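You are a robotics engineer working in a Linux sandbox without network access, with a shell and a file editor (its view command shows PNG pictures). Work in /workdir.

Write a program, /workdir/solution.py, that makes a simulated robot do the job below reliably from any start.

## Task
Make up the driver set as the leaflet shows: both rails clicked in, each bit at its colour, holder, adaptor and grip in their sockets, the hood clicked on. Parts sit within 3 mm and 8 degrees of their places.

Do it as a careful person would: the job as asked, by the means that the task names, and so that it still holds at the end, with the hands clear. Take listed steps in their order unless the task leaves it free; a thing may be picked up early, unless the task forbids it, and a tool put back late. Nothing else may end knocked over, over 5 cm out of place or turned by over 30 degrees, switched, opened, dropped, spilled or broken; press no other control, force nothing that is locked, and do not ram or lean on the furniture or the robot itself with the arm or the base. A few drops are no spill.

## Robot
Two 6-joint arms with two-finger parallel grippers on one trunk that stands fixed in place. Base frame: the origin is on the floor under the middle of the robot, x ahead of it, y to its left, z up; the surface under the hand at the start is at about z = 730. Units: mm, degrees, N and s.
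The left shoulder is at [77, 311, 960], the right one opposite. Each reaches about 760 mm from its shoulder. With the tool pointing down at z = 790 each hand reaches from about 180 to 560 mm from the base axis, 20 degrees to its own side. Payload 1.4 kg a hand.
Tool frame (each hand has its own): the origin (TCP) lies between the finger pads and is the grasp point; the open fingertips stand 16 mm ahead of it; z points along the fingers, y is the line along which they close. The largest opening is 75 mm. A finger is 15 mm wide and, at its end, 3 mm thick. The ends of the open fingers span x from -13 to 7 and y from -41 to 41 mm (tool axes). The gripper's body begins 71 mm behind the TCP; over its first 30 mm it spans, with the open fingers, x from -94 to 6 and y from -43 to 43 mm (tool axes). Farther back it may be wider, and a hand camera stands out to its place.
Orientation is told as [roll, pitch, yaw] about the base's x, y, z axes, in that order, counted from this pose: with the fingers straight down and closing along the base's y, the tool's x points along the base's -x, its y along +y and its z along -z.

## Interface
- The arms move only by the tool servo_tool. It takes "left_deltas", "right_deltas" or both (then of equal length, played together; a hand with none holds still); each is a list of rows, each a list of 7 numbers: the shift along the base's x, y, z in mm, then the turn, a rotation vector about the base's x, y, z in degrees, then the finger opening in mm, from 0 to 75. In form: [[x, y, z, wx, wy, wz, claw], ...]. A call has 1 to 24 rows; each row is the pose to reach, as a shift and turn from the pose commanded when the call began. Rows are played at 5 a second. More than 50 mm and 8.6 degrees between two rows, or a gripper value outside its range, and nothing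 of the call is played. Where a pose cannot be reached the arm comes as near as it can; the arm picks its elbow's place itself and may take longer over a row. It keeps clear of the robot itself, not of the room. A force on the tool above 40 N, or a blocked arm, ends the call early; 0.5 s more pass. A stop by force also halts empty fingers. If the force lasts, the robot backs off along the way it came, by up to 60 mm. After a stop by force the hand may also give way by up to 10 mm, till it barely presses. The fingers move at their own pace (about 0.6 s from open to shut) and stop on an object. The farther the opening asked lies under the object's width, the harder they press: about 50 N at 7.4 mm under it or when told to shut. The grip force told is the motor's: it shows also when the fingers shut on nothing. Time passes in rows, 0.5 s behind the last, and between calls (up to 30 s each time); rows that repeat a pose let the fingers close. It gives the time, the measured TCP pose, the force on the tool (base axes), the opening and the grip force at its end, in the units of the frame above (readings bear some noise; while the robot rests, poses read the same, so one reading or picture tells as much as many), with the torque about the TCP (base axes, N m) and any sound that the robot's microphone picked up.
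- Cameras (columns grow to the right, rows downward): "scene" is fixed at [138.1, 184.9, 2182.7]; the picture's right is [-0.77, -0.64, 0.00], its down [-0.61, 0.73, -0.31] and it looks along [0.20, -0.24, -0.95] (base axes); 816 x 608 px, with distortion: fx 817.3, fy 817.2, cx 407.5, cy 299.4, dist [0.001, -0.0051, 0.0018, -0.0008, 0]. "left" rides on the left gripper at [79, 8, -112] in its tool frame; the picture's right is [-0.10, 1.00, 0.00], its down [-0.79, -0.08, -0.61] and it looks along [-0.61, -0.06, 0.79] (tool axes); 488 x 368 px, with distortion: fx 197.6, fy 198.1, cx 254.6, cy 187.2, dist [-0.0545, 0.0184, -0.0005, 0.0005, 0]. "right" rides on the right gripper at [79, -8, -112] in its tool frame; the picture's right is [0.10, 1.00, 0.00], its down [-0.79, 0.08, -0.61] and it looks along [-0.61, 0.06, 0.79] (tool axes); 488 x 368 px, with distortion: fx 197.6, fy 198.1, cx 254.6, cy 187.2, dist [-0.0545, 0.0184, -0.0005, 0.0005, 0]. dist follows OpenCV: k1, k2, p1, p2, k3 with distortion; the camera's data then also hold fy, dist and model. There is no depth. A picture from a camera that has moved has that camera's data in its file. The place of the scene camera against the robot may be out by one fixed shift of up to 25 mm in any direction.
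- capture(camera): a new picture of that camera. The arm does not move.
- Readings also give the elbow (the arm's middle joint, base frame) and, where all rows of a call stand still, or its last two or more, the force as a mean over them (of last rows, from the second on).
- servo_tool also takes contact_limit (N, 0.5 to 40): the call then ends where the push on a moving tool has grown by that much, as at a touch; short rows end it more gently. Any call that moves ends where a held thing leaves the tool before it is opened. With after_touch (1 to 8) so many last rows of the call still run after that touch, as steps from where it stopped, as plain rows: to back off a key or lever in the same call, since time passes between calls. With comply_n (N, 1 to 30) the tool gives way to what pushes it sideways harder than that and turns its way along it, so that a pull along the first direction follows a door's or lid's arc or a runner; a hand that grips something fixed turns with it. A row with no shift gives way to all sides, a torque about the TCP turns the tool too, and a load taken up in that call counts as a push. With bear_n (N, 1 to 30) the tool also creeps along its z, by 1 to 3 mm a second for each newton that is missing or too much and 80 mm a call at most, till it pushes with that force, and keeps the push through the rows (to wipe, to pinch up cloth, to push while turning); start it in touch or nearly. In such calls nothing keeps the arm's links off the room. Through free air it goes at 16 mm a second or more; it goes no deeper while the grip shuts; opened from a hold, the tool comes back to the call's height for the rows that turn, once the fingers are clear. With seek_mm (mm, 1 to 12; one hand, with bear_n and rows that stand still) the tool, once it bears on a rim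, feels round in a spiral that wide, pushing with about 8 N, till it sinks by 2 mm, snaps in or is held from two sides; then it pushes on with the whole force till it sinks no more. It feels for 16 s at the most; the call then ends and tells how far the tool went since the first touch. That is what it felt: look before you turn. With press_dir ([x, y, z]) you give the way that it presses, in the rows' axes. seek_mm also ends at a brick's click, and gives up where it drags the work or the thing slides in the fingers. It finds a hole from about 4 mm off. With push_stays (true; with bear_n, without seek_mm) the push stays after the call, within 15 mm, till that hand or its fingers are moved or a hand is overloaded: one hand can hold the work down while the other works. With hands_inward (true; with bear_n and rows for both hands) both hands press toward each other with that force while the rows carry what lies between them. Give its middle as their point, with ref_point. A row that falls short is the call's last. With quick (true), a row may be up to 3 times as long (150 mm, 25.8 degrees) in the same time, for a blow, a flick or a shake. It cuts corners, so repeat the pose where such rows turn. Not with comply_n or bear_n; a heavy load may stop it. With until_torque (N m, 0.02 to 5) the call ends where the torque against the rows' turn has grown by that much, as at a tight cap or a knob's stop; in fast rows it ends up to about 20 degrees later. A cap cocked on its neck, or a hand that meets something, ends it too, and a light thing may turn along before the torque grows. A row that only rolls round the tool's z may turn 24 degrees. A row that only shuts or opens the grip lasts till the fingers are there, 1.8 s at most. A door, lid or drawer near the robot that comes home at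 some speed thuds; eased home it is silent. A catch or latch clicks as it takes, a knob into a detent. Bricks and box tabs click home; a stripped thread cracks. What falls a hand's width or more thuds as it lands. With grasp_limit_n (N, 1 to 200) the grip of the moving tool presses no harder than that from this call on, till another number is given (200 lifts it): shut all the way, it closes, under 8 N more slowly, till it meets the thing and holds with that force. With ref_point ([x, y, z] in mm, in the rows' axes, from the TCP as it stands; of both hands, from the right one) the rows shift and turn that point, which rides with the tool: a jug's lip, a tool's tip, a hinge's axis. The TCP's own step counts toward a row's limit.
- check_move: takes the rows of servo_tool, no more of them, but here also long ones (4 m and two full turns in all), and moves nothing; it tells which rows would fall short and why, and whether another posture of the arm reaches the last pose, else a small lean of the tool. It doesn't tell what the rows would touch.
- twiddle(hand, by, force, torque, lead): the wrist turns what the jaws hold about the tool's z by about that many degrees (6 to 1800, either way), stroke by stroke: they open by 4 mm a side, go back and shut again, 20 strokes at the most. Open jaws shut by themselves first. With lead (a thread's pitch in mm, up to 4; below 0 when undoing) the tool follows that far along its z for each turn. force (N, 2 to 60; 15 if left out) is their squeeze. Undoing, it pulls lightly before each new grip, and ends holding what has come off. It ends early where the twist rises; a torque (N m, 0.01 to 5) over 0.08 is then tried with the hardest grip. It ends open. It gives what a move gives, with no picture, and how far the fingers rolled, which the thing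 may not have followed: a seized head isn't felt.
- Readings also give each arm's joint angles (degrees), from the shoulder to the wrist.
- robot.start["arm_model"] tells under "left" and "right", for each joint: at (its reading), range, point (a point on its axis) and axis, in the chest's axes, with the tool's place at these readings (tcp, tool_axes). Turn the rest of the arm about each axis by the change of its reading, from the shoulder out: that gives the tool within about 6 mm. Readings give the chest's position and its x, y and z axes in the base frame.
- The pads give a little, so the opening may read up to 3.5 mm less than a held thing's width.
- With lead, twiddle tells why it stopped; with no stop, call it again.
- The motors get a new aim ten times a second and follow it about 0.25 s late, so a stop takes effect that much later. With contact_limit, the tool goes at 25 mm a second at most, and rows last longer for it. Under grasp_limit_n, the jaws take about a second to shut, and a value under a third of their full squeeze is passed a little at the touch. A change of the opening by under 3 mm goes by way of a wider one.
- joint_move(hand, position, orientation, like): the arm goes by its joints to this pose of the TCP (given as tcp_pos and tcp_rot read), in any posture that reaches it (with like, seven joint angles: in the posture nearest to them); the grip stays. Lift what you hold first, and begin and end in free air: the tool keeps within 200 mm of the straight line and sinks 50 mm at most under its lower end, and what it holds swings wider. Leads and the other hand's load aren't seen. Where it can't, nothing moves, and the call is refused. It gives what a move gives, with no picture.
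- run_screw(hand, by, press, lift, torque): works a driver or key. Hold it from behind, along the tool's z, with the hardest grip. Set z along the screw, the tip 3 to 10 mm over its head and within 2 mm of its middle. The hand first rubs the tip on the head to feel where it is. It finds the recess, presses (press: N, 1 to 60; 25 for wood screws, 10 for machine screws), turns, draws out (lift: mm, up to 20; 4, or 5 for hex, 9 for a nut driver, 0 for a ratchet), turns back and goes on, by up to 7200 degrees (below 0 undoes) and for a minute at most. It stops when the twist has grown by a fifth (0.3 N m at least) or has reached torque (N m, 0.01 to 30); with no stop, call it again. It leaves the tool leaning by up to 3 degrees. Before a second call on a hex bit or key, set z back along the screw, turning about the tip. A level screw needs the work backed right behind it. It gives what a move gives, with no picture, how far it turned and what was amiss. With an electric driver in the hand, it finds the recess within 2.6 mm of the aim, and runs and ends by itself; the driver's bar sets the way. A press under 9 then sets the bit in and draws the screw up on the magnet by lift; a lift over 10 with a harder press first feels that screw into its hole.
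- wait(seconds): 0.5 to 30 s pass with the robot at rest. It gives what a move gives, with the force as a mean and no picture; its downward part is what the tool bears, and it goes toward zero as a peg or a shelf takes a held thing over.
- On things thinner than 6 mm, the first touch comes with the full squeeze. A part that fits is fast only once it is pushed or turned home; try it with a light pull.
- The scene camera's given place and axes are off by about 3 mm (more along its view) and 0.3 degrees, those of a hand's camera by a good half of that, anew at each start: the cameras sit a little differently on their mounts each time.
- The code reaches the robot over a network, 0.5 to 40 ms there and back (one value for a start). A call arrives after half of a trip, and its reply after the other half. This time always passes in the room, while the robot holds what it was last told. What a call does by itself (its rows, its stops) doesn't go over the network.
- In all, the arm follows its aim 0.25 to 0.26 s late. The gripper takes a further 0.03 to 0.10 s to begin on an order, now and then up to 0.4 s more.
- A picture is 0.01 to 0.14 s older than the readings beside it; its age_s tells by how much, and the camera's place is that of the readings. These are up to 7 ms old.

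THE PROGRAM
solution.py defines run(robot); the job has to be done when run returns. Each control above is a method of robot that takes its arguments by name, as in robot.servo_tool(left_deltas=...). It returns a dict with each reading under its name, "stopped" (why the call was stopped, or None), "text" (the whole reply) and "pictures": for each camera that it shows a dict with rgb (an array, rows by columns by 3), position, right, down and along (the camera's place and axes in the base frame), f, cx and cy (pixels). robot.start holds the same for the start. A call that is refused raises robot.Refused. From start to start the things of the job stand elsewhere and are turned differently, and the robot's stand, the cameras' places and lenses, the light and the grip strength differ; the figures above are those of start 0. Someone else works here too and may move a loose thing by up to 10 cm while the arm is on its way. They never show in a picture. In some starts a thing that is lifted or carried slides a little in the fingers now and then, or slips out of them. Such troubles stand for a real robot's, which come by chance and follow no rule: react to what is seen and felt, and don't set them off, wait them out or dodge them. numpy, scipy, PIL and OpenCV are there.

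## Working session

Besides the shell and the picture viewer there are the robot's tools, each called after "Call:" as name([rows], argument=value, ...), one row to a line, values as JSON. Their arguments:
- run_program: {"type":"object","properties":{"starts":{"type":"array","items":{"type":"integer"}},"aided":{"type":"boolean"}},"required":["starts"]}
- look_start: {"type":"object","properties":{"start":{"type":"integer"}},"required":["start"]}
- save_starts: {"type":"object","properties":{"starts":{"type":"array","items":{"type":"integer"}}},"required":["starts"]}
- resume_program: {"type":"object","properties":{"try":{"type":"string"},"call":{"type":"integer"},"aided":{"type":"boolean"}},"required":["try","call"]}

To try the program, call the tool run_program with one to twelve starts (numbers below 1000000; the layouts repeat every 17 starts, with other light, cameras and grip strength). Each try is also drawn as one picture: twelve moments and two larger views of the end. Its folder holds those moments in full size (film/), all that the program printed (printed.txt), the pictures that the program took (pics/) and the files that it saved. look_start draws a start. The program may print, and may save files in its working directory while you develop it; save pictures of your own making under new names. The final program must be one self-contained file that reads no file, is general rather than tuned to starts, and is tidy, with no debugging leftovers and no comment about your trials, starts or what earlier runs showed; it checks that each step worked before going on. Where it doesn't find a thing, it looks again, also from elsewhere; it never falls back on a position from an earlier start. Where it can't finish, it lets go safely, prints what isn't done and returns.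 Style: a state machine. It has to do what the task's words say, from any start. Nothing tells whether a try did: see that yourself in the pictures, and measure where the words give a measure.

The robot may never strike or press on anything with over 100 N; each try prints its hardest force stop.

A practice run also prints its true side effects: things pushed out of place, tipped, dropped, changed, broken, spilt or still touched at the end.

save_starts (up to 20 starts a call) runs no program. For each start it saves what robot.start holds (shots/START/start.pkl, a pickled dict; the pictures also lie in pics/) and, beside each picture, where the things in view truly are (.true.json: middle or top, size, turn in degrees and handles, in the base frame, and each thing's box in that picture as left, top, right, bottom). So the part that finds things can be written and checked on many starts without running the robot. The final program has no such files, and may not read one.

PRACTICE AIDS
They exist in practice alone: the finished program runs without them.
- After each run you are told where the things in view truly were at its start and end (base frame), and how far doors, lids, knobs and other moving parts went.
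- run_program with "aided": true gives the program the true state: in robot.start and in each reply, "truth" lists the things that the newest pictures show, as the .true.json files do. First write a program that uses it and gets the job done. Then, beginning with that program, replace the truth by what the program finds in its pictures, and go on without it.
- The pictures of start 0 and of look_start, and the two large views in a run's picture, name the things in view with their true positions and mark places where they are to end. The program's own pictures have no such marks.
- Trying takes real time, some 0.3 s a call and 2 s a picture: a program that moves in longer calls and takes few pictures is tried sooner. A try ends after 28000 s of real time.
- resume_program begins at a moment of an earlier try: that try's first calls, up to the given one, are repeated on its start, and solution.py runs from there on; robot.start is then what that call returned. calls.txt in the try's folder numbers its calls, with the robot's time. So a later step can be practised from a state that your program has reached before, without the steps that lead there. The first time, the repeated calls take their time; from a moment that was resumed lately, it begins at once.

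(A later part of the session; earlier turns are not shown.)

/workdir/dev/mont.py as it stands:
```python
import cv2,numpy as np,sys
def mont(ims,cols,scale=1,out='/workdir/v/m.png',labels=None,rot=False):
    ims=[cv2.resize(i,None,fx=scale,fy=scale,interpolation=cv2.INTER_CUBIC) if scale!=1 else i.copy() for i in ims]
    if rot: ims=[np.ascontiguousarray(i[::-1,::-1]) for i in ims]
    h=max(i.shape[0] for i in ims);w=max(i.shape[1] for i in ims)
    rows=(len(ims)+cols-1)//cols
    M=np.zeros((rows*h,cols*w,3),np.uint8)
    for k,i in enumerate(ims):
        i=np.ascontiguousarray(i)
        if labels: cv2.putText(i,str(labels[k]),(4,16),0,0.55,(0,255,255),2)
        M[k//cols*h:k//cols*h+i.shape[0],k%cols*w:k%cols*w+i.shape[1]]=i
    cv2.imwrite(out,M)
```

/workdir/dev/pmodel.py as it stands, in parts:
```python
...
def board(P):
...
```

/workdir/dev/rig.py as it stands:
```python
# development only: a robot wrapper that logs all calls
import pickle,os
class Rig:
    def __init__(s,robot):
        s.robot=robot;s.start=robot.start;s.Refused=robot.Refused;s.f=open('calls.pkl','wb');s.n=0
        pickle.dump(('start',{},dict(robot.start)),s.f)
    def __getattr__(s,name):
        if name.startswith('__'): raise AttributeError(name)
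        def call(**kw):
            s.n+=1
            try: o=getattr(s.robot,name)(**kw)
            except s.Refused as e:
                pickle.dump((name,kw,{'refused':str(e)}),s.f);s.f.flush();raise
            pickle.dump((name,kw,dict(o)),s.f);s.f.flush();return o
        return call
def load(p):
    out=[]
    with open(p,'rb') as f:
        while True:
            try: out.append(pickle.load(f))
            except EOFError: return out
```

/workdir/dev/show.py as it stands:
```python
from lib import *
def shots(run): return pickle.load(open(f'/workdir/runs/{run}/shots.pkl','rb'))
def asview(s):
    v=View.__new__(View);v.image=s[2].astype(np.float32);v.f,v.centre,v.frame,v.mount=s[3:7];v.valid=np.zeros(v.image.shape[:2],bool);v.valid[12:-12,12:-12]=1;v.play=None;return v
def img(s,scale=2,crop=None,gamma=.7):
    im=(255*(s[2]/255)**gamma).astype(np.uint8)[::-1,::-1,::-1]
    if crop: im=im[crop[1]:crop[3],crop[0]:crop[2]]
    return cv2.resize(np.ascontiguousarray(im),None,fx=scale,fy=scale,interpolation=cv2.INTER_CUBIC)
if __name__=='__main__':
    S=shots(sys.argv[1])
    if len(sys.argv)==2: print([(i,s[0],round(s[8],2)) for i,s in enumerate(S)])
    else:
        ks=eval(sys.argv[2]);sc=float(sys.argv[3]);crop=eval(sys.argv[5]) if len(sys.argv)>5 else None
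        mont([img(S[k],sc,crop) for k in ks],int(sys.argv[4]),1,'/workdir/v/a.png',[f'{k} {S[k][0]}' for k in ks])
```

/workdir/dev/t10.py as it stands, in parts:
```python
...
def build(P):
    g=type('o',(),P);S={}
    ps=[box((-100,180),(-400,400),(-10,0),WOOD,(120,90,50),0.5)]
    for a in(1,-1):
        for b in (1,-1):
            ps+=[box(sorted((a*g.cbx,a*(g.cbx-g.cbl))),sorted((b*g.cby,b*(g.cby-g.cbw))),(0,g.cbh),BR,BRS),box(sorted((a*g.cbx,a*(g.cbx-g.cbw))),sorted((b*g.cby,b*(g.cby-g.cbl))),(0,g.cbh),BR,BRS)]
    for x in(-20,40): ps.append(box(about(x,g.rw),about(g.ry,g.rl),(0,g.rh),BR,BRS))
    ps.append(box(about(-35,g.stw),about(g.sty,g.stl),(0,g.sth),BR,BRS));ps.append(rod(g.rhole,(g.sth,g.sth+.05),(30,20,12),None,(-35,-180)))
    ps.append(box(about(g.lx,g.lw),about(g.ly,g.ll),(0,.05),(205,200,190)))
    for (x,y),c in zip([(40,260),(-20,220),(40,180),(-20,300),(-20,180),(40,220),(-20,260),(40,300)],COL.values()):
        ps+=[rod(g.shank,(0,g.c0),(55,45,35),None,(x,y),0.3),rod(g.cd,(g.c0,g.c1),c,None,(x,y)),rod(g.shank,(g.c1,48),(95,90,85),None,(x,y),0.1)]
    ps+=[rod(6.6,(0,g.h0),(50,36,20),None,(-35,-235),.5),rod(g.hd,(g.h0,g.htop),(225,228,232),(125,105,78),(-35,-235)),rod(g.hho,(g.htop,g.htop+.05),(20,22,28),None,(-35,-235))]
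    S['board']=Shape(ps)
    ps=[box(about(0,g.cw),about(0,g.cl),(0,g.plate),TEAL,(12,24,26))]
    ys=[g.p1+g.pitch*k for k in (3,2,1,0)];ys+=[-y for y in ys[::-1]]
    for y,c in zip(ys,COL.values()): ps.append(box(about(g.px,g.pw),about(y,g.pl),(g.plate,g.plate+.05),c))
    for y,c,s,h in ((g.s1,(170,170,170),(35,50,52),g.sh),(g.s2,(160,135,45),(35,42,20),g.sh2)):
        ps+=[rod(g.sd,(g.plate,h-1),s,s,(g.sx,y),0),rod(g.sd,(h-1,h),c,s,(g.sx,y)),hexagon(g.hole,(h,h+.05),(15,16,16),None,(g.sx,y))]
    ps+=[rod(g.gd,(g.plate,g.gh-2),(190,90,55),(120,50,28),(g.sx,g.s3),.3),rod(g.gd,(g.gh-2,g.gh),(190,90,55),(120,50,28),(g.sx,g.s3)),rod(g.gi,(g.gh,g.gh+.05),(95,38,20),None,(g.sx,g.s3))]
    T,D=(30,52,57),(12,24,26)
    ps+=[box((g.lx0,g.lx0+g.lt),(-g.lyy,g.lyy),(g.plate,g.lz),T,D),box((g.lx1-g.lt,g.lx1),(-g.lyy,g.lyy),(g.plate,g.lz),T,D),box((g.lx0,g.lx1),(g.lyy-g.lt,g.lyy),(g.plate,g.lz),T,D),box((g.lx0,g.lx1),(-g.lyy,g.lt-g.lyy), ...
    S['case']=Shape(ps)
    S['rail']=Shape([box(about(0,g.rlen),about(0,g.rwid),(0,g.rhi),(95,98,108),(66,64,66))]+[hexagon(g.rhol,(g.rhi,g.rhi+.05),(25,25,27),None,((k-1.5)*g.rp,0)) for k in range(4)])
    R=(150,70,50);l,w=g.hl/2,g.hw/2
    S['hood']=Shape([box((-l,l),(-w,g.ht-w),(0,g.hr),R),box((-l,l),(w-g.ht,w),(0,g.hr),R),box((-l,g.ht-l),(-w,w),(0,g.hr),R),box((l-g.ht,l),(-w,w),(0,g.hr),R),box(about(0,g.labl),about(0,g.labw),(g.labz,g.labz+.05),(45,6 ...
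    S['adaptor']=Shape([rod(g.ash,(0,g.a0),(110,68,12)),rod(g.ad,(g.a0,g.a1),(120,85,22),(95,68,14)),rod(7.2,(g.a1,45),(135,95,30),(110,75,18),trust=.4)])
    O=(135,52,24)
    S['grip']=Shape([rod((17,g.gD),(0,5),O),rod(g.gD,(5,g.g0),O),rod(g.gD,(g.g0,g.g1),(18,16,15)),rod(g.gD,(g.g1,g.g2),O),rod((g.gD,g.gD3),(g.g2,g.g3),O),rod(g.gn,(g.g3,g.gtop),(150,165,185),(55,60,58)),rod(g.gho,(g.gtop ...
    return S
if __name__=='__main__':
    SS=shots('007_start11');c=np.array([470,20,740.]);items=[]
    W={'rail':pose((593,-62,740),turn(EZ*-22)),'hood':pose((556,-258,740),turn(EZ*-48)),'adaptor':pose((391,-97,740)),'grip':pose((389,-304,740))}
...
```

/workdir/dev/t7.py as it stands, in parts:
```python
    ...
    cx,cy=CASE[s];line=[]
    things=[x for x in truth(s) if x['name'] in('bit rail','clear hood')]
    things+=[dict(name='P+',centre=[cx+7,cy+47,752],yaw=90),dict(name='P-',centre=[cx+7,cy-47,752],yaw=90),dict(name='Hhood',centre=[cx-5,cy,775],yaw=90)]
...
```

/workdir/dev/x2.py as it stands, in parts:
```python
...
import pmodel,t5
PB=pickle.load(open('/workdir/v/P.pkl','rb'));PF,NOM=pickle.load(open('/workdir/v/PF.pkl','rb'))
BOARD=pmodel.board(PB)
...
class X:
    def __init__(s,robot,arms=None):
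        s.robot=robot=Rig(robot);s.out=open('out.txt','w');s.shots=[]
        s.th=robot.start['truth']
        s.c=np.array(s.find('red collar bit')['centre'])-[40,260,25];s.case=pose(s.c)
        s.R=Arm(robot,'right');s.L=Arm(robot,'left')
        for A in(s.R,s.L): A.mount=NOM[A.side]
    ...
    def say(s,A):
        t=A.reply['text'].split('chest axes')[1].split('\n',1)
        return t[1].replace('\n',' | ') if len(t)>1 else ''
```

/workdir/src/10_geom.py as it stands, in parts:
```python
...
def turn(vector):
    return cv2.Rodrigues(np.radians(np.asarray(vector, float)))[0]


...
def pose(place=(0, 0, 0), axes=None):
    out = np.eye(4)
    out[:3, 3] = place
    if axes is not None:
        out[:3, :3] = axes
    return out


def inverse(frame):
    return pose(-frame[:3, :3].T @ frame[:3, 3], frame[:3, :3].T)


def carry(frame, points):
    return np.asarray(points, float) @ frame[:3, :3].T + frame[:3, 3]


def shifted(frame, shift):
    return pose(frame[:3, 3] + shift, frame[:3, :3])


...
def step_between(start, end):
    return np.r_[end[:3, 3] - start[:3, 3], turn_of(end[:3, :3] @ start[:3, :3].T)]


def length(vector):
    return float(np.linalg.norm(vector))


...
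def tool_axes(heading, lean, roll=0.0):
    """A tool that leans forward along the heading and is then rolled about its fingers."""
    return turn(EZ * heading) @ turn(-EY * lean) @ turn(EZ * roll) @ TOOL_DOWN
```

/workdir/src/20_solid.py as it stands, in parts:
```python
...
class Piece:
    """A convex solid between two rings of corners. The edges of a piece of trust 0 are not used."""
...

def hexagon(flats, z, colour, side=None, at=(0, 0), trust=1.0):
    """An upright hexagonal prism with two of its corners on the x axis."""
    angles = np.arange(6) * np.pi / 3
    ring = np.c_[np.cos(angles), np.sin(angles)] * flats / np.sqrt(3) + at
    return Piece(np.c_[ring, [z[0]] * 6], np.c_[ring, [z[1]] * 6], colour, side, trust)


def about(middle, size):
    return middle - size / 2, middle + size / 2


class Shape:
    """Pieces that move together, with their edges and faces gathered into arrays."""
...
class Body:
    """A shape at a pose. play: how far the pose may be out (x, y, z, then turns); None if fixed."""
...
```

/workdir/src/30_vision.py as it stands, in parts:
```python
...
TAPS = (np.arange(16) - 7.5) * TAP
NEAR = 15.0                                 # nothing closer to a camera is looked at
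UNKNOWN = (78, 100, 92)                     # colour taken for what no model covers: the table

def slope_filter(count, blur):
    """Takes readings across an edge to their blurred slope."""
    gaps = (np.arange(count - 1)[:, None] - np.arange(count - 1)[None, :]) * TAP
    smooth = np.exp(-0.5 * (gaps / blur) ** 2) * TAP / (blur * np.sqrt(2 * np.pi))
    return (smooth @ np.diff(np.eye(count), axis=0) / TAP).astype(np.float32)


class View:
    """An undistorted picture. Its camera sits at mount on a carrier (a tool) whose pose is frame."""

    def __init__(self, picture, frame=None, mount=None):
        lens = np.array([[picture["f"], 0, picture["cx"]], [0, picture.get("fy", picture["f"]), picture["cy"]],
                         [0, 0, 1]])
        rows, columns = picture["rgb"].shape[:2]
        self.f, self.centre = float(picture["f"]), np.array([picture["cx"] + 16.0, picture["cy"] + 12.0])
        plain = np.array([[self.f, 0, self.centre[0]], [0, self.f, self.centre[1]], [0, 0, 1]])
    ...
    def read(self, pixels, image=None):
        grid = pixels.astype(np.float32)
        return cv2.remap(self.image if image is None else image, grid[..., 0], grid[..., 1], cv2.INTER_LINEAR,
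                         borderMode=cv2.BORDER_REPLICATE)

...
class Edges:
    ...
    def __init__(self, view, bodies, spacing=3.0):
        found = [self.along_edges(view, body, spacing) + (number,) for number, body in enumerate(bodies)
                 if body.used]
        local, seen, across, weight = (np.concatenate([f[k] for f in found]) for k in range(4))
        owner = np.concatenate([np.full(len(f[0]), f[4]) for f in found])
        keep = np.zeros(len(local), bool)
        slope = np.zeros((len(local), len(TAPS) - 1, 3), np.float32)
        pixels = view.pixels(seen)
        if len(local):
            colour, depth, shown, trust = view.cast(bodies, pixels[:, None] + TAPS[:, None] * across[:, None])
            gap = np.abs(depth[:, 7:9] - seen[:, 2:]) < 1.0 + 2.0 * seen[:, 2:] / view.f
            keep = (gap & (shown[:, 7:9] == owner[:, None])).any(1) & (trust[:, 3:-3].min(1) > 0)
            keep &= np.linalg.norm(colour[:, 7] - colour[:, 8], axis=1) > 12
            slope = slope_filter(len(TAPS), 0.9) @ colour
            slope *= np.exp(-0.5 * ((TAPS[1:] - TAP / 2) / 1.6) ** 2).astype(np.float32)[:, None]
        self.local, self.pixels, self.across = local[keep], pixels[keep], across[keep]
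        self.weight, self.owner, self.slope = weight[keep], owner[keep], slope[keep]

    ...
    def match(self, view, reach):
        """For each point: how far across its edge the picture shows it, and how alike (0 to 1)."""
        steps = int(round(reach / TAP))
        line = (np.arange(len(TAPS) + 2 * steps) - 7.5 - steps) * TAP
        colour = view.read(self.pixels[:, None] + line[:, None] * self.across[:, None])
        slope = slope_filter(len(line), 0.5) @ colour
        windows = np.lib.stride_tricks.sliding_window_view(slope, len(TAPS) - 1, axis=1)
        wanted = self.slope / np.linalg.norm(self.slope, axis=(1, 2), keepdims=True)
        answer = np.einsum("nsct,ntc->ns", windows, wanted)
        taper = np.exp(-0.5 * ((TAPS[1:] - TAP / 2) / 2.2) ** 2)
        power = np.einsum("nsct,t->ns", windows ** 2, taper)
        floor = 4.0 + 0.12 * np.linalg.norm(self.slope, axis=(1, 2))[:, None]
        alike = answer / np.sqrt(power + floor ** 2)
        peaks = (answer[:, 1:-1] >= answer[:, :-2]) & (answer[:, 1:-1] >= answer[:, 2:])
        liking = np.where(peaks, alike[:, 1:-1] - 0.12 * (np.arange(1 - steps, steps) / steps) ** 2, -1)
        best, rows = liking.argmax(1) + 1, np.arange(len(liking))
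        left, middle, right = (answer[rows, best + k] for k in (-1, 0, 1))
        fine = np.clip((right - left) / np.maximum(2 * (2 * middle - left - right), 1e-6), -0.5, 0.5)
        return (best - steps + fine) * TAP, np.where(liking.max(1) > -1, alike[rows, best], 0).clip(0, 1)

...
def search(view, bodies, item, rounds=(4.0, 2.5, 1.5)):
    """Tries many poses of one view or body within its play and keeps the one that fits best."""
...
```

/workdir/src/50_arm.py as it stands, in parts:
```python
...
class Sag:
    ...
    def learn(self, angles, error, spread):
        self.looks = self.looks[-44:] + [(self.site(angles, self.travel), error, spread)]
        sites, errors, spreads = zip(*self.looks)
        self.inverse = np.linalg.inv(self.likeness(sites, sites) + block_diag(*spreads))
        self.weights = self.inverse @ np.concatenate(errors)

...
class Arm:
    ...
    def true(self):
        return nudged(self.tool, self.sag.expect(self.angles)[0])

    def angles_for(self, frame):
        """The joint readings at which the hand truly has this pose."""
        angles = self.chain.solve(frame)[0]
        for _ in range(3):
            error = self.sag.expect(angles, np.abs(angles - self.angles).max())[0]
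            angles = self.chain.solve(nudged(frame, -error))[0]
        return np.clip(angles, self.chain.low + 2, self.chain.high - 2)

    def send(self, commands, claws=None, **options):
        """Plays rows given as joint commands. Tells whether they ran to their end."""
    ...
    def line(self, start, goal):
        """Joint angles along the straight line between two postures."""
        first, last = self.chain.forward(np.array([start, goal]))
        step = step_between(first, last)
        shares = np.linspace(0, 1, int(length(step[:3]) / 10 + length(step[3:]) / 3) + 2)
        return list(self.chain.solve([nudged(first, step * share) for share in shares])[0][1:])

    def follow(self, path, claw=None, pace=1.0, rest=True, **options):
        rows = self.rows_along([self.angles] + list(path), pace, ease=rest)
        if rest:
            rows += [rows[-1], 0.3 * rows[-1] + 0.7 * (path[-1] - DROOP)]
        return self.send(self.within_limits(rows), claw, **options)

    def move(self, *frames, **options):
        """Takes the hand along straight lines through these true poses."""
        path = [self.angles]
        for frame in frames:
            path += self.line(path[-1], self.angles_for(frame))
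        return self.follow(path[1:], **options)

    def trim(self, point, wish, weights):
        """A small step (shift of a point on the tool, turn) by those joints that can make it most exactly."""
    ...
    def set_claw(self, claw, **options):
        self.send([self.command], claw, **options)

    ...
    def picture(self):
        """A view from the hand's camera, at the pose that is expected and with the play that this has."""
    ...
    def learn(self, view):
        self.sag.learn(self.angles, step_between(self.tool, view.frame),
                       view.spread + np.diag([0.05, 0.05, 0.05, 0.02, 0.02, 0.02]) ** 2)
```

View /workdir/v/a.png

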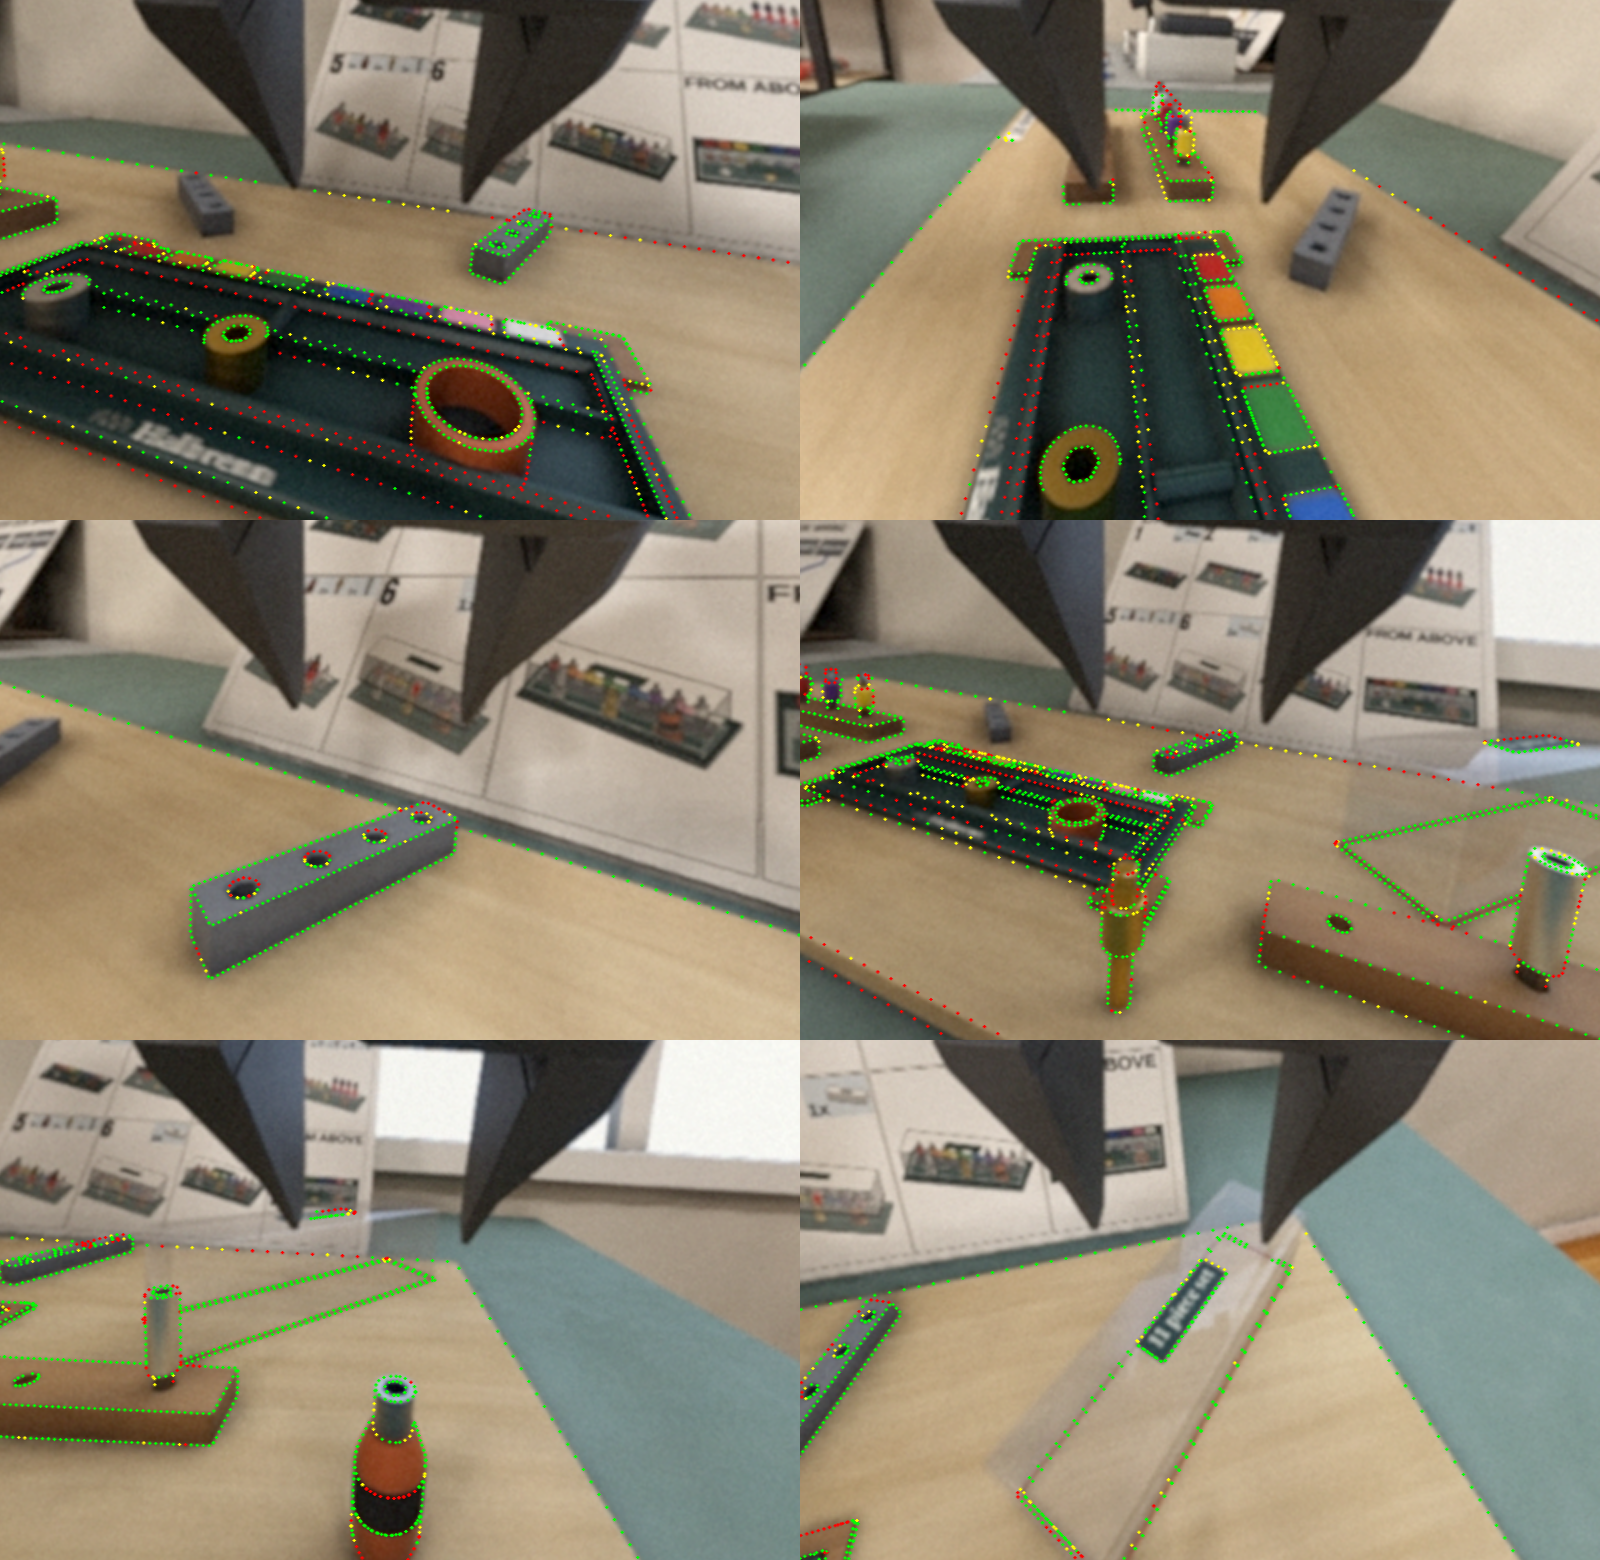

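```bash
cd /workdir; python3 - <<'EOF'
s=open('src/30_vision.py').read()
s=s.replace('''class View:''','''def as_light(colours):
    """Runs of colours as amounts of light, in which a lens blurs evenly, on about their own scale."""
    level = colours.mean(axis=(-2, -1), keepdims=True) + 8
    return level / GAMMA * ((colours + 8) / level) ** GAMMA


class View:''')
s=s.replace('UNKNOWN =','GAMMA = 2.0\nUNKNOWN =')
s=s.replace("slope = slope_filter(len(TAPS), 0.9) @ colour","slope = slope_filter(len(TAPS), 0.9) @ as_light(colour)").replace("slope = slope_filter(len(line), 0.5) @ colour","slope = slope_filter(len(line), 0.5) @ as_light(colour)")
open('src/30_vision.py','w').write(s)
s=open('src/20_solid.py').read()
s=s.replace('''def hexagon(flats, z, colour, side=None, at=(0, 0), trust=1.0):
    """An upright hexagonal prism with two of its corners on the x axis."""
    angles = np.arange(6) * np.pi / 3''','''def hexagon(flats, z, colour, side=None, at=(0, 0), trust=1.0, corner=0.0):
    """An upright hexagonal prism with a corner in the given direction."""
    angles = np.radians(np.arange(6) * 60 + corner)''')
open('src/20_solid.py','w').write(s)
s=open('dev/t10.py').read()
s=s.replace("((k-1.5)*g.rp,0))","((k-1.5)*g.rp,0),corner=30)").replace("if __name__=='__main__':","if __name__=='__main__':\n    import lib;lib.GAMMA=float(sys.argv[1])")
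open('dev/t10.py','w').write(s)
EOF
(python3 dev/t10.py 1.6 | tail -2) & (python3 dev/t10.py 2.2 | tail -2); wait
```

```text
4 match 0.851 res 0.205 maxstep 0.19
plate=5.82, px=34.17, pw=13.14, pl=17.19, p1=13.79, pitch=22.22, sx=-16.53, s1=60.11, s2=-0.07, s3=-60.29, sd=15.04, sh=18.80, sh2=18.75, hole=6.96, gd=25.34, gi=21.21, gh=17.44, cbx=49.98, cby=112.98, cbh=3.26, rw=27.94, rh=13.80, rhole=8.57, stw=28.17, sth=13.85, cw=81.86, cl=207.88, c0=23.22, c1=37.70, cd=11.91, shank=6.98(0.2), lx0=-32.07, lx1=21.87, lyy=97.47, lz=12.14, wx0=-3.73, wz=10.96, rlen=88.12, rwid=16.19, rhi=14.17, rhol=8.30, rp=22.16, hl=202.03, hw=59.44, hr=1.78, labl=61.03(0.3), labw=16.44, labz=60.28, a0=21.68(0.2), a1=34.85(0.2), ad=12.78, ash=7.11, g0=13.86(0.2), g1=21.80(0.4), g2=28.21(0.5), g3=36.86(0.3), gD=21.04, gD3=14.90(0.3), gn=10.84, gtop=50.07(0.2), gho=7.15(0.2), h0=21.99, hd=11.96, htop=54.12, hho=7.19
4 match 0.858 res 0.207 maxstep 0.21
plate=5.55, px=34.02, pw=13.45, pl=17.53, p1=13.63, pitch=22.24, sx=-16.50, s1=60.07, s2=-0.08, s3=-60.27, sd=15.24, sh=18.68, sh2=18.58, hole=6.71, gd=25.57, gi=21.00, gh=17.29, cbx=49.92, cby=112.92, cbh=3.02, rw=27.90, rh=13.54, rhole=8.25, stw=28.21, sth=13.60, cw=81.64, cl=207.63, c0=22.89, c1=37.49, cd=11.87, shank=6.98, lx0=-31.73, lx1=21.86, lyy=97.33, lz=11.83, wx0=-3.69, wz=10.67, rlen=87.90, rwid=16.13, rhi=13.89, rhol=7.69, rp=22.21, hl=202.03(0.2), hw=59.42, hr=1.57, labl=60.70(0.3), labw=16.07, labz=60.17, a0=21.60(0.2), a1=34.61(0.2), ad=12.68, ash=6.99, g0=13.74(0.2), g1=23.24(0.4), g2=28.25(0.5), g3=37.18(0.3), gD=20.76, gD3=14.32(0.3), gn=11.12, gtop=49.89(0.2), gho=6.66(0.2), h0=21.67, hd=12.00, htop=53.87, hho=6.87
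```

```bash
cd /workdir; sed -i 's/^GAMMA = 2.0/GAMMA = 2.2                                 # of the cameras/' src/30_vision.py; python3 dev/t10.py 2.2 >/dev/null; python3 dev/t6.py 2>&1 | cut -c1-260
```

```text
left [  79.17    7.62 -112.36] [[-0.0972, 0.9953, 0.0002], [-0.7871, -0.0767, -0.612], [-0.6091, -0.0597, 0.7909]] [0.45 0.63 0.14 0.06 0.07 0.07]
right [  78.72   -7.39 -112.52] [[0.0975, 0.9952, -0.0001], [-0.7873, 0.0771, -0.6118], [-0.6089, 0.0597, 0.791]] [0.88 0.83 0.13 0.06 0.07 0.07]
0 match 0.637 res 0.620 maxstep 10.60
1 match 0.857 res 0.284 maxstep 10.60
2 match 0.868 res 0.125 maxstep 0.50
3 match 0.870 res 0.117 maxstep 0.16
4 match 0.871 res 0.115 maxstep 0.12
5 match 0.871 res 0.114 maxstep 0.20
6 match 0.871 res 0.114 maxstep 0.26
7 match 0.870 res 0.112 maxstep 0.04
zt=14.10(0.4), xn0=7.57(0.3), xf0=-4.25(0.3), t0=2.50, z1=-12.24(0.4), xn1=7.28(0.3), xf1=-28.34(0.9), t1=7.33, z2=-44.47(5.5), xn2=6.72(0.4), xf2=-60.00(6.0), t2=21.30(2.4), i0=-0.38, i1=0.22(0.2), i2=1.00(6.0)
left 0 fingers [-1.39 -1.06  1.54] given-nom [0.27 0.23 0.08 0.06 0.02 0.08] 0.99
left 1 fingers [ 0.26 -0.56 -0.9 ] given-nom [-0.5  -0.31 -0.09 -0.04 -0.13 -0.11] 0.99
left 2 fingers [ 0.91 -0.94 -0.57] given-nom [0.02 0.93 0.15 0.09 0.04 0.  ] 0.91
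left 3 fingers [ 0.36 -0.41 -0.87] given-nom [-0.47 -0.12  0.04 -0.1   0.08 -0.03] 0.94
left 4 fingers [ 2.33 -0.03 -2.7 ] given-nom [-0.93  0.36 -0.04 -0.   -0.08 -0.03] 0.94
left 5 fingers [-2.18  0.91  0.71] given-nom [-0.   -0.52 -0.08 -0.05  0.03 -0.01] 0.96
left 6 fingers [-1.41 -0.48 -0.72] given-nom [ 0.16 -0.82  0.01 -0.02 -0.09 -0.11] 0.93
left 7 fingers [ 1.39 -2.59  0.88] given-nom [ 0.03  0.97 -0.12  0.05  0.06  0.12] 0.81
left 8 fingers [-0.7  -1.24 -0.82] given-nom [ 0.37  0.38  0.02 -0.02  0.04 -0.01] 0.87
right 0 fingers [ 0.62 -1.23  0.26] given-nom [-1.01 -0.06 -0.06  0.09  0.06  0.09] 0.92
right 1 fingers [-2.94 -0.73  1.76] given-nom [ 1.17  0.14  0.13 -0.06 -0.12 -0.15] 0.77
right 2 fingers [ 2.04 -0.32 -1.16] given-nom [-1.   -1.31  0.19  0.06  0.01 -0.  ] 0.76
right 3 fingers [-1.74  1.36  2.77] given-nom [ 1.47 -0.26  0.22 -0.11  0.11 -0.02] 0.85
right 4 fingers [-0.67  0.03  0.35] given-nom [ 1.3  -1.26 -0.11 -0.02 -0.07 -0.06] 0.71
right 5 fingers [-0.97 -1.    2.57] given-nom [ 0.37  0.63  0.07 -0.03  0.07  0.05] 0.85
right 6 fingers [-1.68  1.37  0.54] given-nom [ 0.28  0.97  0.02 -0.03 -0.07 -0.08] 0.74
right 7 fingers [-1.23  0.66  0.98] given-nom [-0.64 -1.21  0.05 -0.02 -0.02  0.06] 1.00
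right 8 fingers [-1.81  0.1   1.06] given-nom [-1.14 -0.13  0.04  0.02 -0.02  0.07] 0.76
[ 0.64 -1.25  0.24]
[ 1.27 -1.27 -0.78]
[ 1.04 -1.3  -0.52]
[-0.97 -0.98  0.39]
```

```bash
cd /workdir; cat > src/25_parts.py <<'EOF'


# ---------------------------------------------------------------------------------------------
# The things of the job. The board's and the case's origin is under the middle of the case, with
# the colour patches toward +x; a part's origin is the middle of its foot.
# ---------------------------------------------------------------------------------------------

WOOD, BROWN, BROWN_SIDE = (175, 145, 95), (125, 88, 58), (78, 52, 30)
TEAL, TEAL_SIDE, DARK, STEEL = (24, 44, 50), (12, 24, 26), (18, 19, 21), (58, 52, 46)
COLOURS = {"red": (170, 28, 32), "orange": (215, 105, 35), "yellow": (205, 180, 40), "green": (35, 115, 55),
           "blue": (35, 72, 160), "purple": (85, 50, 145), "pink": (210, 125, 165), "white": (205, 210, 215)}
BIT_PLACES = dict(zip(COLOURS, (80.0, 58.0, 36.0, 14.0, -14.0, -36.0, -58.0, -80.0)))
RACK_HOLES = [(x, y) for x in (-20, 40) for y in (180, 220, 260, 300)]
STAND_HOLES = [(-35, -180), (-35, -235)]
BOARD_X, BOARD_Y, BOARD_THICK = (-100, 180), (-400, 400), 10.0
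PLATE, RAIL_X, SOCKET_X, LIP_X = 5.9, 7.0, -16.5, -5.0


def spot(width, height, at=(0, 0), trust=1.0):
    """A round hole, as it looks from above."""
    return rod(width, (height, height + 0.05), DARK, None, at, trust)


def board_shape():
    pieces = [box(BOARD_X, BOARD_Y, (-BOARD_THICK, 0), WOOD, (120, 90, 50), 0.5),
              box(about(-87, 14), about(333.5, 107), (0, 0.05), (205, 200, 190)),
              box(about(-35, 28), about(-207.5, 105), (0, 13.9), BROWN, BROWN_SIDE)]
    pieces += [box(about(x, 28), about(240, 170), (0, 13.9), BROWN, BROWN_SIDE) for x in (-20, 40)]
    pieces += [spot(8.5, 13.9, at) for at in RACK_HOLES + STAND_HOLES]
    for a, b in itertools.product((1, -1), repeat=2):
        pieces += [box(sorted((a * 50, a * 25)), sorted((b * 113, b * 105)), (0, 3.2), BROWN, BROWN_SIDE),
                   box(sorted((a * 50, a * 42)), sorted((b * 113, b * 88)), (0, 3.2), BROWN, BROWN_SIDE)]
    return Shape(pieces)


def case_shape():
    pieces = [box(about(0, 82), about(0, 208), (0, PLATE), TEAL, TEAL_SIDE)]
    pieces += [box(about(34.1, 13.2), about(y, 17.3), (PLATE, PLATE + 0.05), COLOURS[name])
               for name, y in BIT_PLACES.items()]
    for y, top, side in ((60, (170, 170, 170), (35, 50, 52)), (0, (160, 135, 45), (35, 42, 20))):
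        at = (SOCKET_X, y)
        pieces += [rod(15, (PLATE, 17.9), side, None, at, 0), rod(15, (17.9, 18.9), top, side, at),
                   hexagon(7, (18.9, 18.95), DARK, None, at)]
    at, top, side = (SOCKET_X, -60.1), (190, 90, 55), (120, 50, 28)
    pieces += [rod(25.3, (PLATE, 15.5), top, side, at, 0.3), rod(25.3, (15.5, 17.5), top, side, at),
               rod(21.2, (17.5, 17.55), (95, 38, 20), None, at)]
    walls = [((-32, -30), (-97.5, 97.5), 12.1), ((20, 22), (-97.5, 97.5), 12.1), ((-32, 22), (95.5, 97.5), 12.1),
             ((-32, 22), (-97.5, -95.5), 12.1), ((-3.4, -1.4), (-93, 93), 11), ((15.4, 17.4), (-93, 93), 11)]
    pieces += [box(x, y, (PLATE, top), TEAL, (19, 36, 41), 0.3) for x, y, top in walls]
    return Shape(pieces)


def rail_shape():
    holes = [hexagon(8, (14, 14.05), (25, 25, 27), None, (x, 0), corner=30) for x in (-33, -11, 11, 33)]
    return Shape([box(about(0, 88), about(0, 16), (0, 14), (95, 98, 108), (66, 64, 66))] + holes)


def bit_shape(colour):
    return Shape([rod(6.9, (0, 23), STEEL, trust=0.6), rod(11.9, (23, 37.7), colour),
                  rod((6.6, 4.5), (37.7, 49.5), (95, 90, 85), trust=0.1)])


def holder_shape():
    return Shape([rod(6.9, (0, 22), (50, 38, 24), trust=0.6), rod(12, (22, 53), (125, 105, 78), trust=0.3),
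                  rod(12, (53, 54), (225, 228, 232), (125, 105, 78)), spot(7.2, 54)])


def adaptor_shape():
    return Shape([rod(7, (0, 21.7), (110, 68, 12)), rod(12.8, (21.7, 34.9), (120, 85, 22), (95, 68, 14)),
                  rod(7.2, (34.9, 45), (135, 95, 30), (110, 75, 18), trust=0.4)])


def grip_shape():
    orange = (135, 52, 24)
    return Shape([rod((17, 20.3), (0, 5), orange), rod(20.3, (5, 13), orange), rod(20.6, (13, 25), (18, 16, 15)),
                  rod(20.3, (25, 28), orange), rod((20.3, 14.5), (28, 37), orange),
                  rod(10.9, (37, 50), (150, 165, 185), (55, 60, 58)), spot(7, 50)])


def hood_shape():
    """The clear walls hardly show; its red rim and its label do."""
    red, rim = (150, 70, 50), (0, 1.7)
    return Shape([box((-101, 101), (-29.7, -27.7), rim, red), box((-101, 101), (27.7, 29.7), rim, red),
                  box((-101, -99), (-29.7, 29.7), rim, red), box((99, 101), (-29.7, 29.7), rim, red),
                  box(about(0, 61), about(0, 16.4), (60.1, 60.2), (45, 62, 68))])


def finger_shape(opening):
    """The fingers as the hand's camera sees them, and a mask over the gripper's body."""
    grey = (52, 52, 54)
    pieces = [box((-100, 12), (-75, 75), (-135, -44), grey, None, 0)]
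    for s in (1, -1):
        rings = [[(near, s * (opening / 2 + inner), z), (near, s * (opening / 2 + outer), z),
                  (far, s * (opening / 2 + outer), z), (far, s * (opening / 2 + inner), z)]
                 for z, near, far, inner, outer in ((14.1, 7.6, -4.3, -0.4, 2.5), (-12.2, 7.3, -28.3, 0.2, 7.3),
                                                    (-44.5, 6.7, -60, 1.0, 21.3))]
        pieces += [Piece(rings[0], rings[1], grey), Piece(rings[1], rings[2], grey)]
    return Shape(pieces)
EOF
cat > dev/x3.py <<'EOF'
from lib import *
from rig import *
NOM=pickle.load(open('/workdir/v/PF.pkl','rb'))[1]
def own(frame,spreads):
    R=block_diag(frame[:3,:3],frame[:3,:3]);return R@np.diag(1/np.array(spreads,float)**2)@R.T
class X:
    def __init__(s,robot,state=None):
        s.robot=robot=Rig(robot);s.out=open('out.txt','w');s.shots=[]
        s.th=robot.start['truth']
        s.c=np.array([t for t in s.th if t['name']=='red collar bit'][0]['centre'])-[40,260,25]
        s.R=Arm(robot,'right');s.L=Arm(robot,'left')
        s.board=Body(board_shape(),pose(s.c));s.case=Body(case_shape(),pose(s.c),[.15,.15,.01,.01,.01,.06]);s.parts={}
        for t in s.th:
            n=t['name'];sh=rail_shape() if n=='bit rail' else bit_shape(COLOURS[n.split()[0]]) if 'collar' in n else holder_shape() if 'holder' in n else adaptor_shape() if 'adaptor' in n else grip_shape() if 'stubby' in n else hood_shape() if 'hood' in n else None
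            if sh is None: continue
            n=n.split()[0] if 'collar' in n else n.split()[-1]
            if n=='rail': n='rail2' if 'rail1' in s.parts else 'rail1'
            s.parts[n]=Body(sh,pose((*t['centre'][:2],t['foot_top_z'][0]),turn(EZ*t['yaw'])))
        s.held={'left':None,'right':None}
    def P(s,*a): print(*a,file=s.out,flush=True)
    def calib(s,A):
        vs=[];f=np.eye(4);play=np.array([1.8,1.5,1.8,.2,.2,.2])
        for op in(75,20):
            A.set_claw(op);v=A.picture();v.play=None;b=Body(finger_shape(A.opening),f,play,on_hand=True)
            bs=[b,Body(s.board.shape,s.board.frame,used=False)]
            fit([v],bs,(4,2,1.5),{b:f});f=b.frame;play=np.linalg.inv(b.spread);s.P('calib',op,step_between(np.eye(4),f),'%.2f'%b.match)
        A.mount=inverse(f)@A.mount
    def look(s,A,tag='',free=None,play=None):
        v=A.picture();h=s.held[A.side];g=v.frame
        for b in s.parts.values(): b.play=None
        if free is not None: free.play=play
        if h is not None: h.play=play if (free is h) else np.linalg.inv(np.linalg.inv(h.inhand)+np.diag([.1,.03,.1,.1,.2,.1])**2)
        bs=[s.board,s.case,Body(finger_shape(A.opening),np.eye(4),on_hand=True,used=False)]+[b for b in s.parts.values() if not b.on_hand or b is h]
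        pri={b:b.frame for b in bs+[v]}
        if np.trace(np.linalg.inv(v.play)[:3,:3])>12: search(v,bs,v)
        fit([v],bs,(4,2,1.5),pri)
        if s.board.match>.4 or s.case.match>.4: A.learn(v)
        else: s.P('LOST')
        if h is not None: h.inhand=np.linalg.inv(h.spread*3+np.eye(6)*1e-4)
        s.shots.append((tag,A.side,v.image.astype(np.uint8),v.f,v.centre,v.frame,A.mount,A.opening,s.case.match,[(n,b.frame,b.on_hand) for n,b in s.parts.items() if b in bs],s.case.frame,s.robot.n));pickle.dump(s.shots,open('shots.pkl','wb'));s.v=v
        return v
    def align(s,A,goal,point=(0,0,0),w=(1,1,.3,.25,.25,.15),n=3,tol=.5):
        for i in range(n+1):
            s.look(A,'align');T=goal();pt=point() if callable(point) else point;tip=carry(A.true,pt);wish=step_between(A.true,T);wish[:3]=carry(T,pt)-tip
            if i==n or length(wish*w)<tol or not A.trim(tip,wish,np.array(w)): break
        s.P('  aligned',i,-wish,'%.2f'%s.case.match)
    def over(s,A,T,up,claw=None,z=880):
        a=A.true;A.move(pose((*a[:2,3],max(z,a[2,3])),a[:3,:3]),pose((*T[:2,3],z),T[:3,:3]),shifted(T,(0,0,up)),claw=claw)
    def pick(s,A,name,grasp,width,up=40,play=(1,1,.05,.1,.1,1),rise=55):
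        p=s.parts[name];goal=lambda:grasp(p.frame)
        s.over(A,goal(),rise,claw=min(75,width+20));s.look(A,'over',p,play);A.move(goal(),pace=.4);s.look(A,'at',p,np.array(play)/2);s.align(A,goal,w=(.7,.7,.7,.25,.25,.15),tol=1.,n=2)
        A.set_claw(0);s.look(A,'closed',p,own(p.frame,(.7,.7,.05,1,1,1) if width!=16 and width<50 else (.5,.5,.05,.2,.2,1)));G=A.true
        p.frame=inverse(G)@p.frame;p.on_hand=True;p.inhand=np.linalg.inv(np.diag([.3,.2,.3,.3,.5,.3])**2);s.held[A.side]=p;f=p.frame
        s.P('closed',name,A.opening,A.force,'inhand',f[:3,3],f[:3,2],'%.2f'%p.match)
        A.move(shifted(G,(0,0,up)),pace=.4);s.look(A,'lifted');s.P('lifted',A.opening,step_between(f,p.frame),'%.2f'%p.match)
    def release(s,A,claw):
        p=s.held[A.side];p.frame=A.true@p.frame;p.on_hand=False;s.held[A.side]=None;A.set_claw(claw)
    def say(s,A):
        t=A.reply['text'].split('chest axes')[1].split('\n',1)
        return t[1].replace('\n',' | ') if len(t)>1 else ''
    def where(s,A,Y):
        p=s.held[A.side];return step_between(Y(),A.true@p.frame)
    def truth(s,A,n):
        o=s.robot.capture(camera=A.side);return [(np.array(t['centre'])-s.c,t['yaw'],t['tilt']) for t in o['truth'] if n in t['name']]
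    def place(s,A,Y,depth,w,claw,steps=(2,6,12,20),tag=''):
        p=s.held[A.side];goal=lambda up:(lambda:shifted(Y(),(0,0,up))@inverse(p.frame))
        s.over(A,goal(0)(),depth+22);s.look(A,'above');A.move(goal(depth+2)(),pace=.4);s.align(A,goal(depth+2),lambda:p.frame[:3,3],w)
        s.P('N',s.robot.n,tag)
        A.move(goal(depth-3)(),pace=.1);s.look(A,'down');s.P('down',s.where(A,Y),A.force,s.say(A))
        for dz in steps:
            A.follow(A.line(A.angles,A.angles_for(goal(-dz)())),pace=.1,rest=False);s.look(A,'press');s.P('press',dz,s.where(A,Y),A.force,A.opening,s.say(A))
        A.send([A.angles]);s.release(A,claw);A.move(shifted(A.true,(0,0,45)),pace=.4);s.look(A,'after',p,own(p.frame,(1,1,1,2,2,2)));s.P('after',step_between(Y(),p.frame),'%.2f'%p.match,'case',step_between(s.board.frame,s.case.frame))
EOF
cat > solution.py <<'EOF'
import sys;sys.path.insert(0,'/workdir/dev')
from x3 import *
def run(robot):
    x=X(robot);L,R,c,P=x.L,x.R,x.c,x.P
    L.move(pose(c+(0,130,150),tool_axes(-25,15)));x.calib(L);x.look(L)
    x.pick(L,'rail1',lambda f:f@pose((0,0,19),tool_axes(180,25)),16)
    x.place(L,lambda:x.case.frame@pose((7,47,5.9),turn(EZ*90)),5,(1,1,.3,.8,.5,.8),24,(2,8,16,25,35))
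    P(x.truth(L,'rail'))
    for name,h1,h2 in (('red',0,-30),('orange',-10,-10),('yellow',-20,-5)):
        x.pick(L,name,lambda f:pose(f[:3,3]+(0,0,39),tool_axes(h1,20)),12,play=(.4,.4,.05,1,1,.1))
        x.place(L,lambda:x.case.frame@pose((7,BIT_PLACES[name],8),turn(EZ*(-90+h2-h1))),12,(1,1,.3,.25,.25,.15),17,(0,6,14),tag=name)
        P(x.truth(L,name))
    L.move(shifted(L.true,(0,0,50)))
EOF
```

```text
(no output)
```

Call:
run_program(starts=[11], aided=true)

```text
start 11: the program crashed; ended at 41 s after 39 calls; force stops 0; side effects: bit case is still touched; bit rail is still touched; picture: runs/008_start11/film.png
truly, at the start (base frame, mm): red collar bit middle [510.0, 280.0, 765.0], turned -90.0 degrees; orange collar bit middle [450.0, 240.0, 765.0], turned -90.0 degrees; yellow collar bit middle [510.0, 200.0, 765.0], turned -90.0 degrees; green collar bit middle [450.0, 320.0, 765.0], turned -90.0 degrees; blue collar bit middle [450.0, 200.0, 765.0], turned -90.0 degrees; purple collar bit middle [510.0, 240.0, 765.0], turned -90.0 degrees; pink collar bit middle [450.0, 280.0, 765.0], turned -90.0 degrees; white collar bit middle [510.0, 320.0, 765.0], turned -90.0 degrees; silver bit holder middle [435.0, -215.0, 767.0], turned -90.0 degrees; gold socket adaptor middle [391.0, -97.0, 762.0], turned 104.0 degrees; stubby grip middle [389.0, -304.0, 765.0], turned -168.0 degrees; bit rail middle [572.0, 124.0, 747.0], turned -131.0 degrees; bit rail middle [593.0, -62.0, 747.0], turned -22.0 degrees; clear hood middle [556.0, -258.0, 770.0], turned -48.0 degrees; driver case middle [470.0, 20.0, 749.0], turned -90.0 degrees; driver set board middle [510.0, 20.0, 742.0], turned -90.0 degrees
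truly, at the end (base frame, mm): orange collar bit middle [450.0, 240.0, 765.0], turned -90.0 degrees; blue collar bit middle [450.0, 200.0, 765.0], turned -90.0 degrees; purple collar bit middle [510.0, 240.0, 765.0], turned -90.0 degrees; silver bit holder middle [435.0, -215.0, 767.0], turned -90.0 degrees; gold socket adaptor middle [391.0, -97.0, 762.0], turned 104.0 degrees; stubby grip middle [389.0, -304.0, 765.0], turned -168.0 degrees; bit rail middle [477.0, 66.0, 758.0], turned 90.0 degrees; bit rail middle [593.0, -62.0, 747.0], turned -22.0 degrees; clear hood middle [556.0, -258.0, 770.0], turned -48.0 degrees; driver case middle [471.0, 19.0, 749.0], turned -90.0 degrees; driver set board middle [510.0, 20.0, 742.0], turned -90.0 degrees; driver set leaflet middle [774.0, -87.0, 863.0], turned -92.0 degrees
Traceback (most recent call last):
  File "solution.py", line 7, in run
    x.place(L,lambda:x.case.frame@pose((7,47,5.9),turn(EZ*90)),5,(1,1,.3,.8,.5,.8),24,(2,8,16,25,35))
    ~~~~~~~^^^^^^^^^^^^^^^^^^^^^^^^^^^^^^^^^^^^^^^^^^^^^^^^^^^^^^^^^^^^^^^^^^^^^^^^^^^^^^^^^^^^^^^^^^
  File "/workdir/dev/x3.py", line 72, in place
    A.send([A.angles]);s.release(A,claw);A.move(shifted(A.true,(0,0,45)),pace=.4);s.look(A,'after',p,own(p.frame,(1,1,1,2,2,2)));s.P('after',step_between(Y(),p.frame),'%.2f'%p.match,'case',step_between(s.board.frame,s.case.frame))
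    ~~~~~~^^^^^^^^^^^^
  File "/workdir/src/50_arm.py", line 101, in send
    self.take(self.robot.servo_tool(**{self.side + "_deltas": rows}, **options))
              ~~~~~~~~~~~~~~~~~~~~~^^^^^^^^^^^^^^^^^^^^^^^^^^^^^^^^^^^^^^^^^^^^
  File "/workdir/dev/rig.py", line 11, in call
    try: o=getattr(s.robot,name)(**kw)
           ~~~~~~~~~~~~~~~~~~~~~^^^^^^
Refused: row 1 steps farther than a row can; nothing moved
```

```bash
cd /workdir; cat runs/008_start11/out.txt; python3 dev/show.py 008_start11 | sed 's/np.float64//g'
```

```text
calib 75 [ 1.02  0.35 -2.04  0.05 -0.13  0.01] 0.95
calib 20 [ 1.08  0.32 -2.07  0.08 -0.08  0.01] 1.00
  aligned 2 [ 0.37 -0.24 -0.75  0.04 -0.33  0.58] 0.65
closed rail1 15.1 [-1.2  1.3 -0.9] inhand [ 7.85  0.22 16.5 ] [-0.43 -0.   -0.9 ] 0.65
lifted 15.1 [ 0.03 -0.09  0.14 -0.03  0.02  0.02] 0.73
  aligned 1 [ 0.5   0.08 -0.19 -0.17  0.17  0.65] 0.73
N 26 
down [ 0.32  0.51  4.96 -0.11 -0.06  0.36] [-1.5 -0.8  2.1] 
press 2 [ 0.28  0.58  4.86 -0.13  0.03  0.4 ] [-0.8  1.5  4.3] 15.1 
press 8 [ 0.25  0.64  4.87 -0.09  0.15  0.39] [0.7 0.7 9.5] 15.1 
press 16 [ 0.29  0.5   4.74 -0.16  0.08  0.41] [-1.9  3.1 11. ] 15.1 
press 25 [ 0.28  0.42  4.71 -0.2   0.1   0.4 ] [-3.9  2.6 16.1] 15.1 
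press 35 [ 0.39  0.05  4.34 -0.33  0.07  0.47] [-4.2  4.2 19. ] 15.1 
[(0, '', (0.82)), (1, 'over', (0.65)), (2, 'at', (0.59)), (3, 'align', (0.61)), (4, 'align', (0.69)), (5, 'align', (0.65)), (6, 'closed', (0.64)), (7, 'lifted', (0.63)), (8, 'above', (0.75)), (9, 'align', (0.72)), (10, 'align', (0.73)), (11, 'down', (0.71)), (12, 'press', (0.69)), (13, 'press', (0.73)), (14, 'press', (0.71)), (15, 'press', (0.74)), (16, 'press', (0.73))]
```

```bash
cd /workdir; sed -i 's/A.send(\[A.angles\]);s.release/A.send(A.within_limits([A.angles]));s.release/' dev/x3.py; sed -i 's/f@pose((0,0,19)/f@pose((0,0,25)/' solution.py
```

```text
(no output)
```

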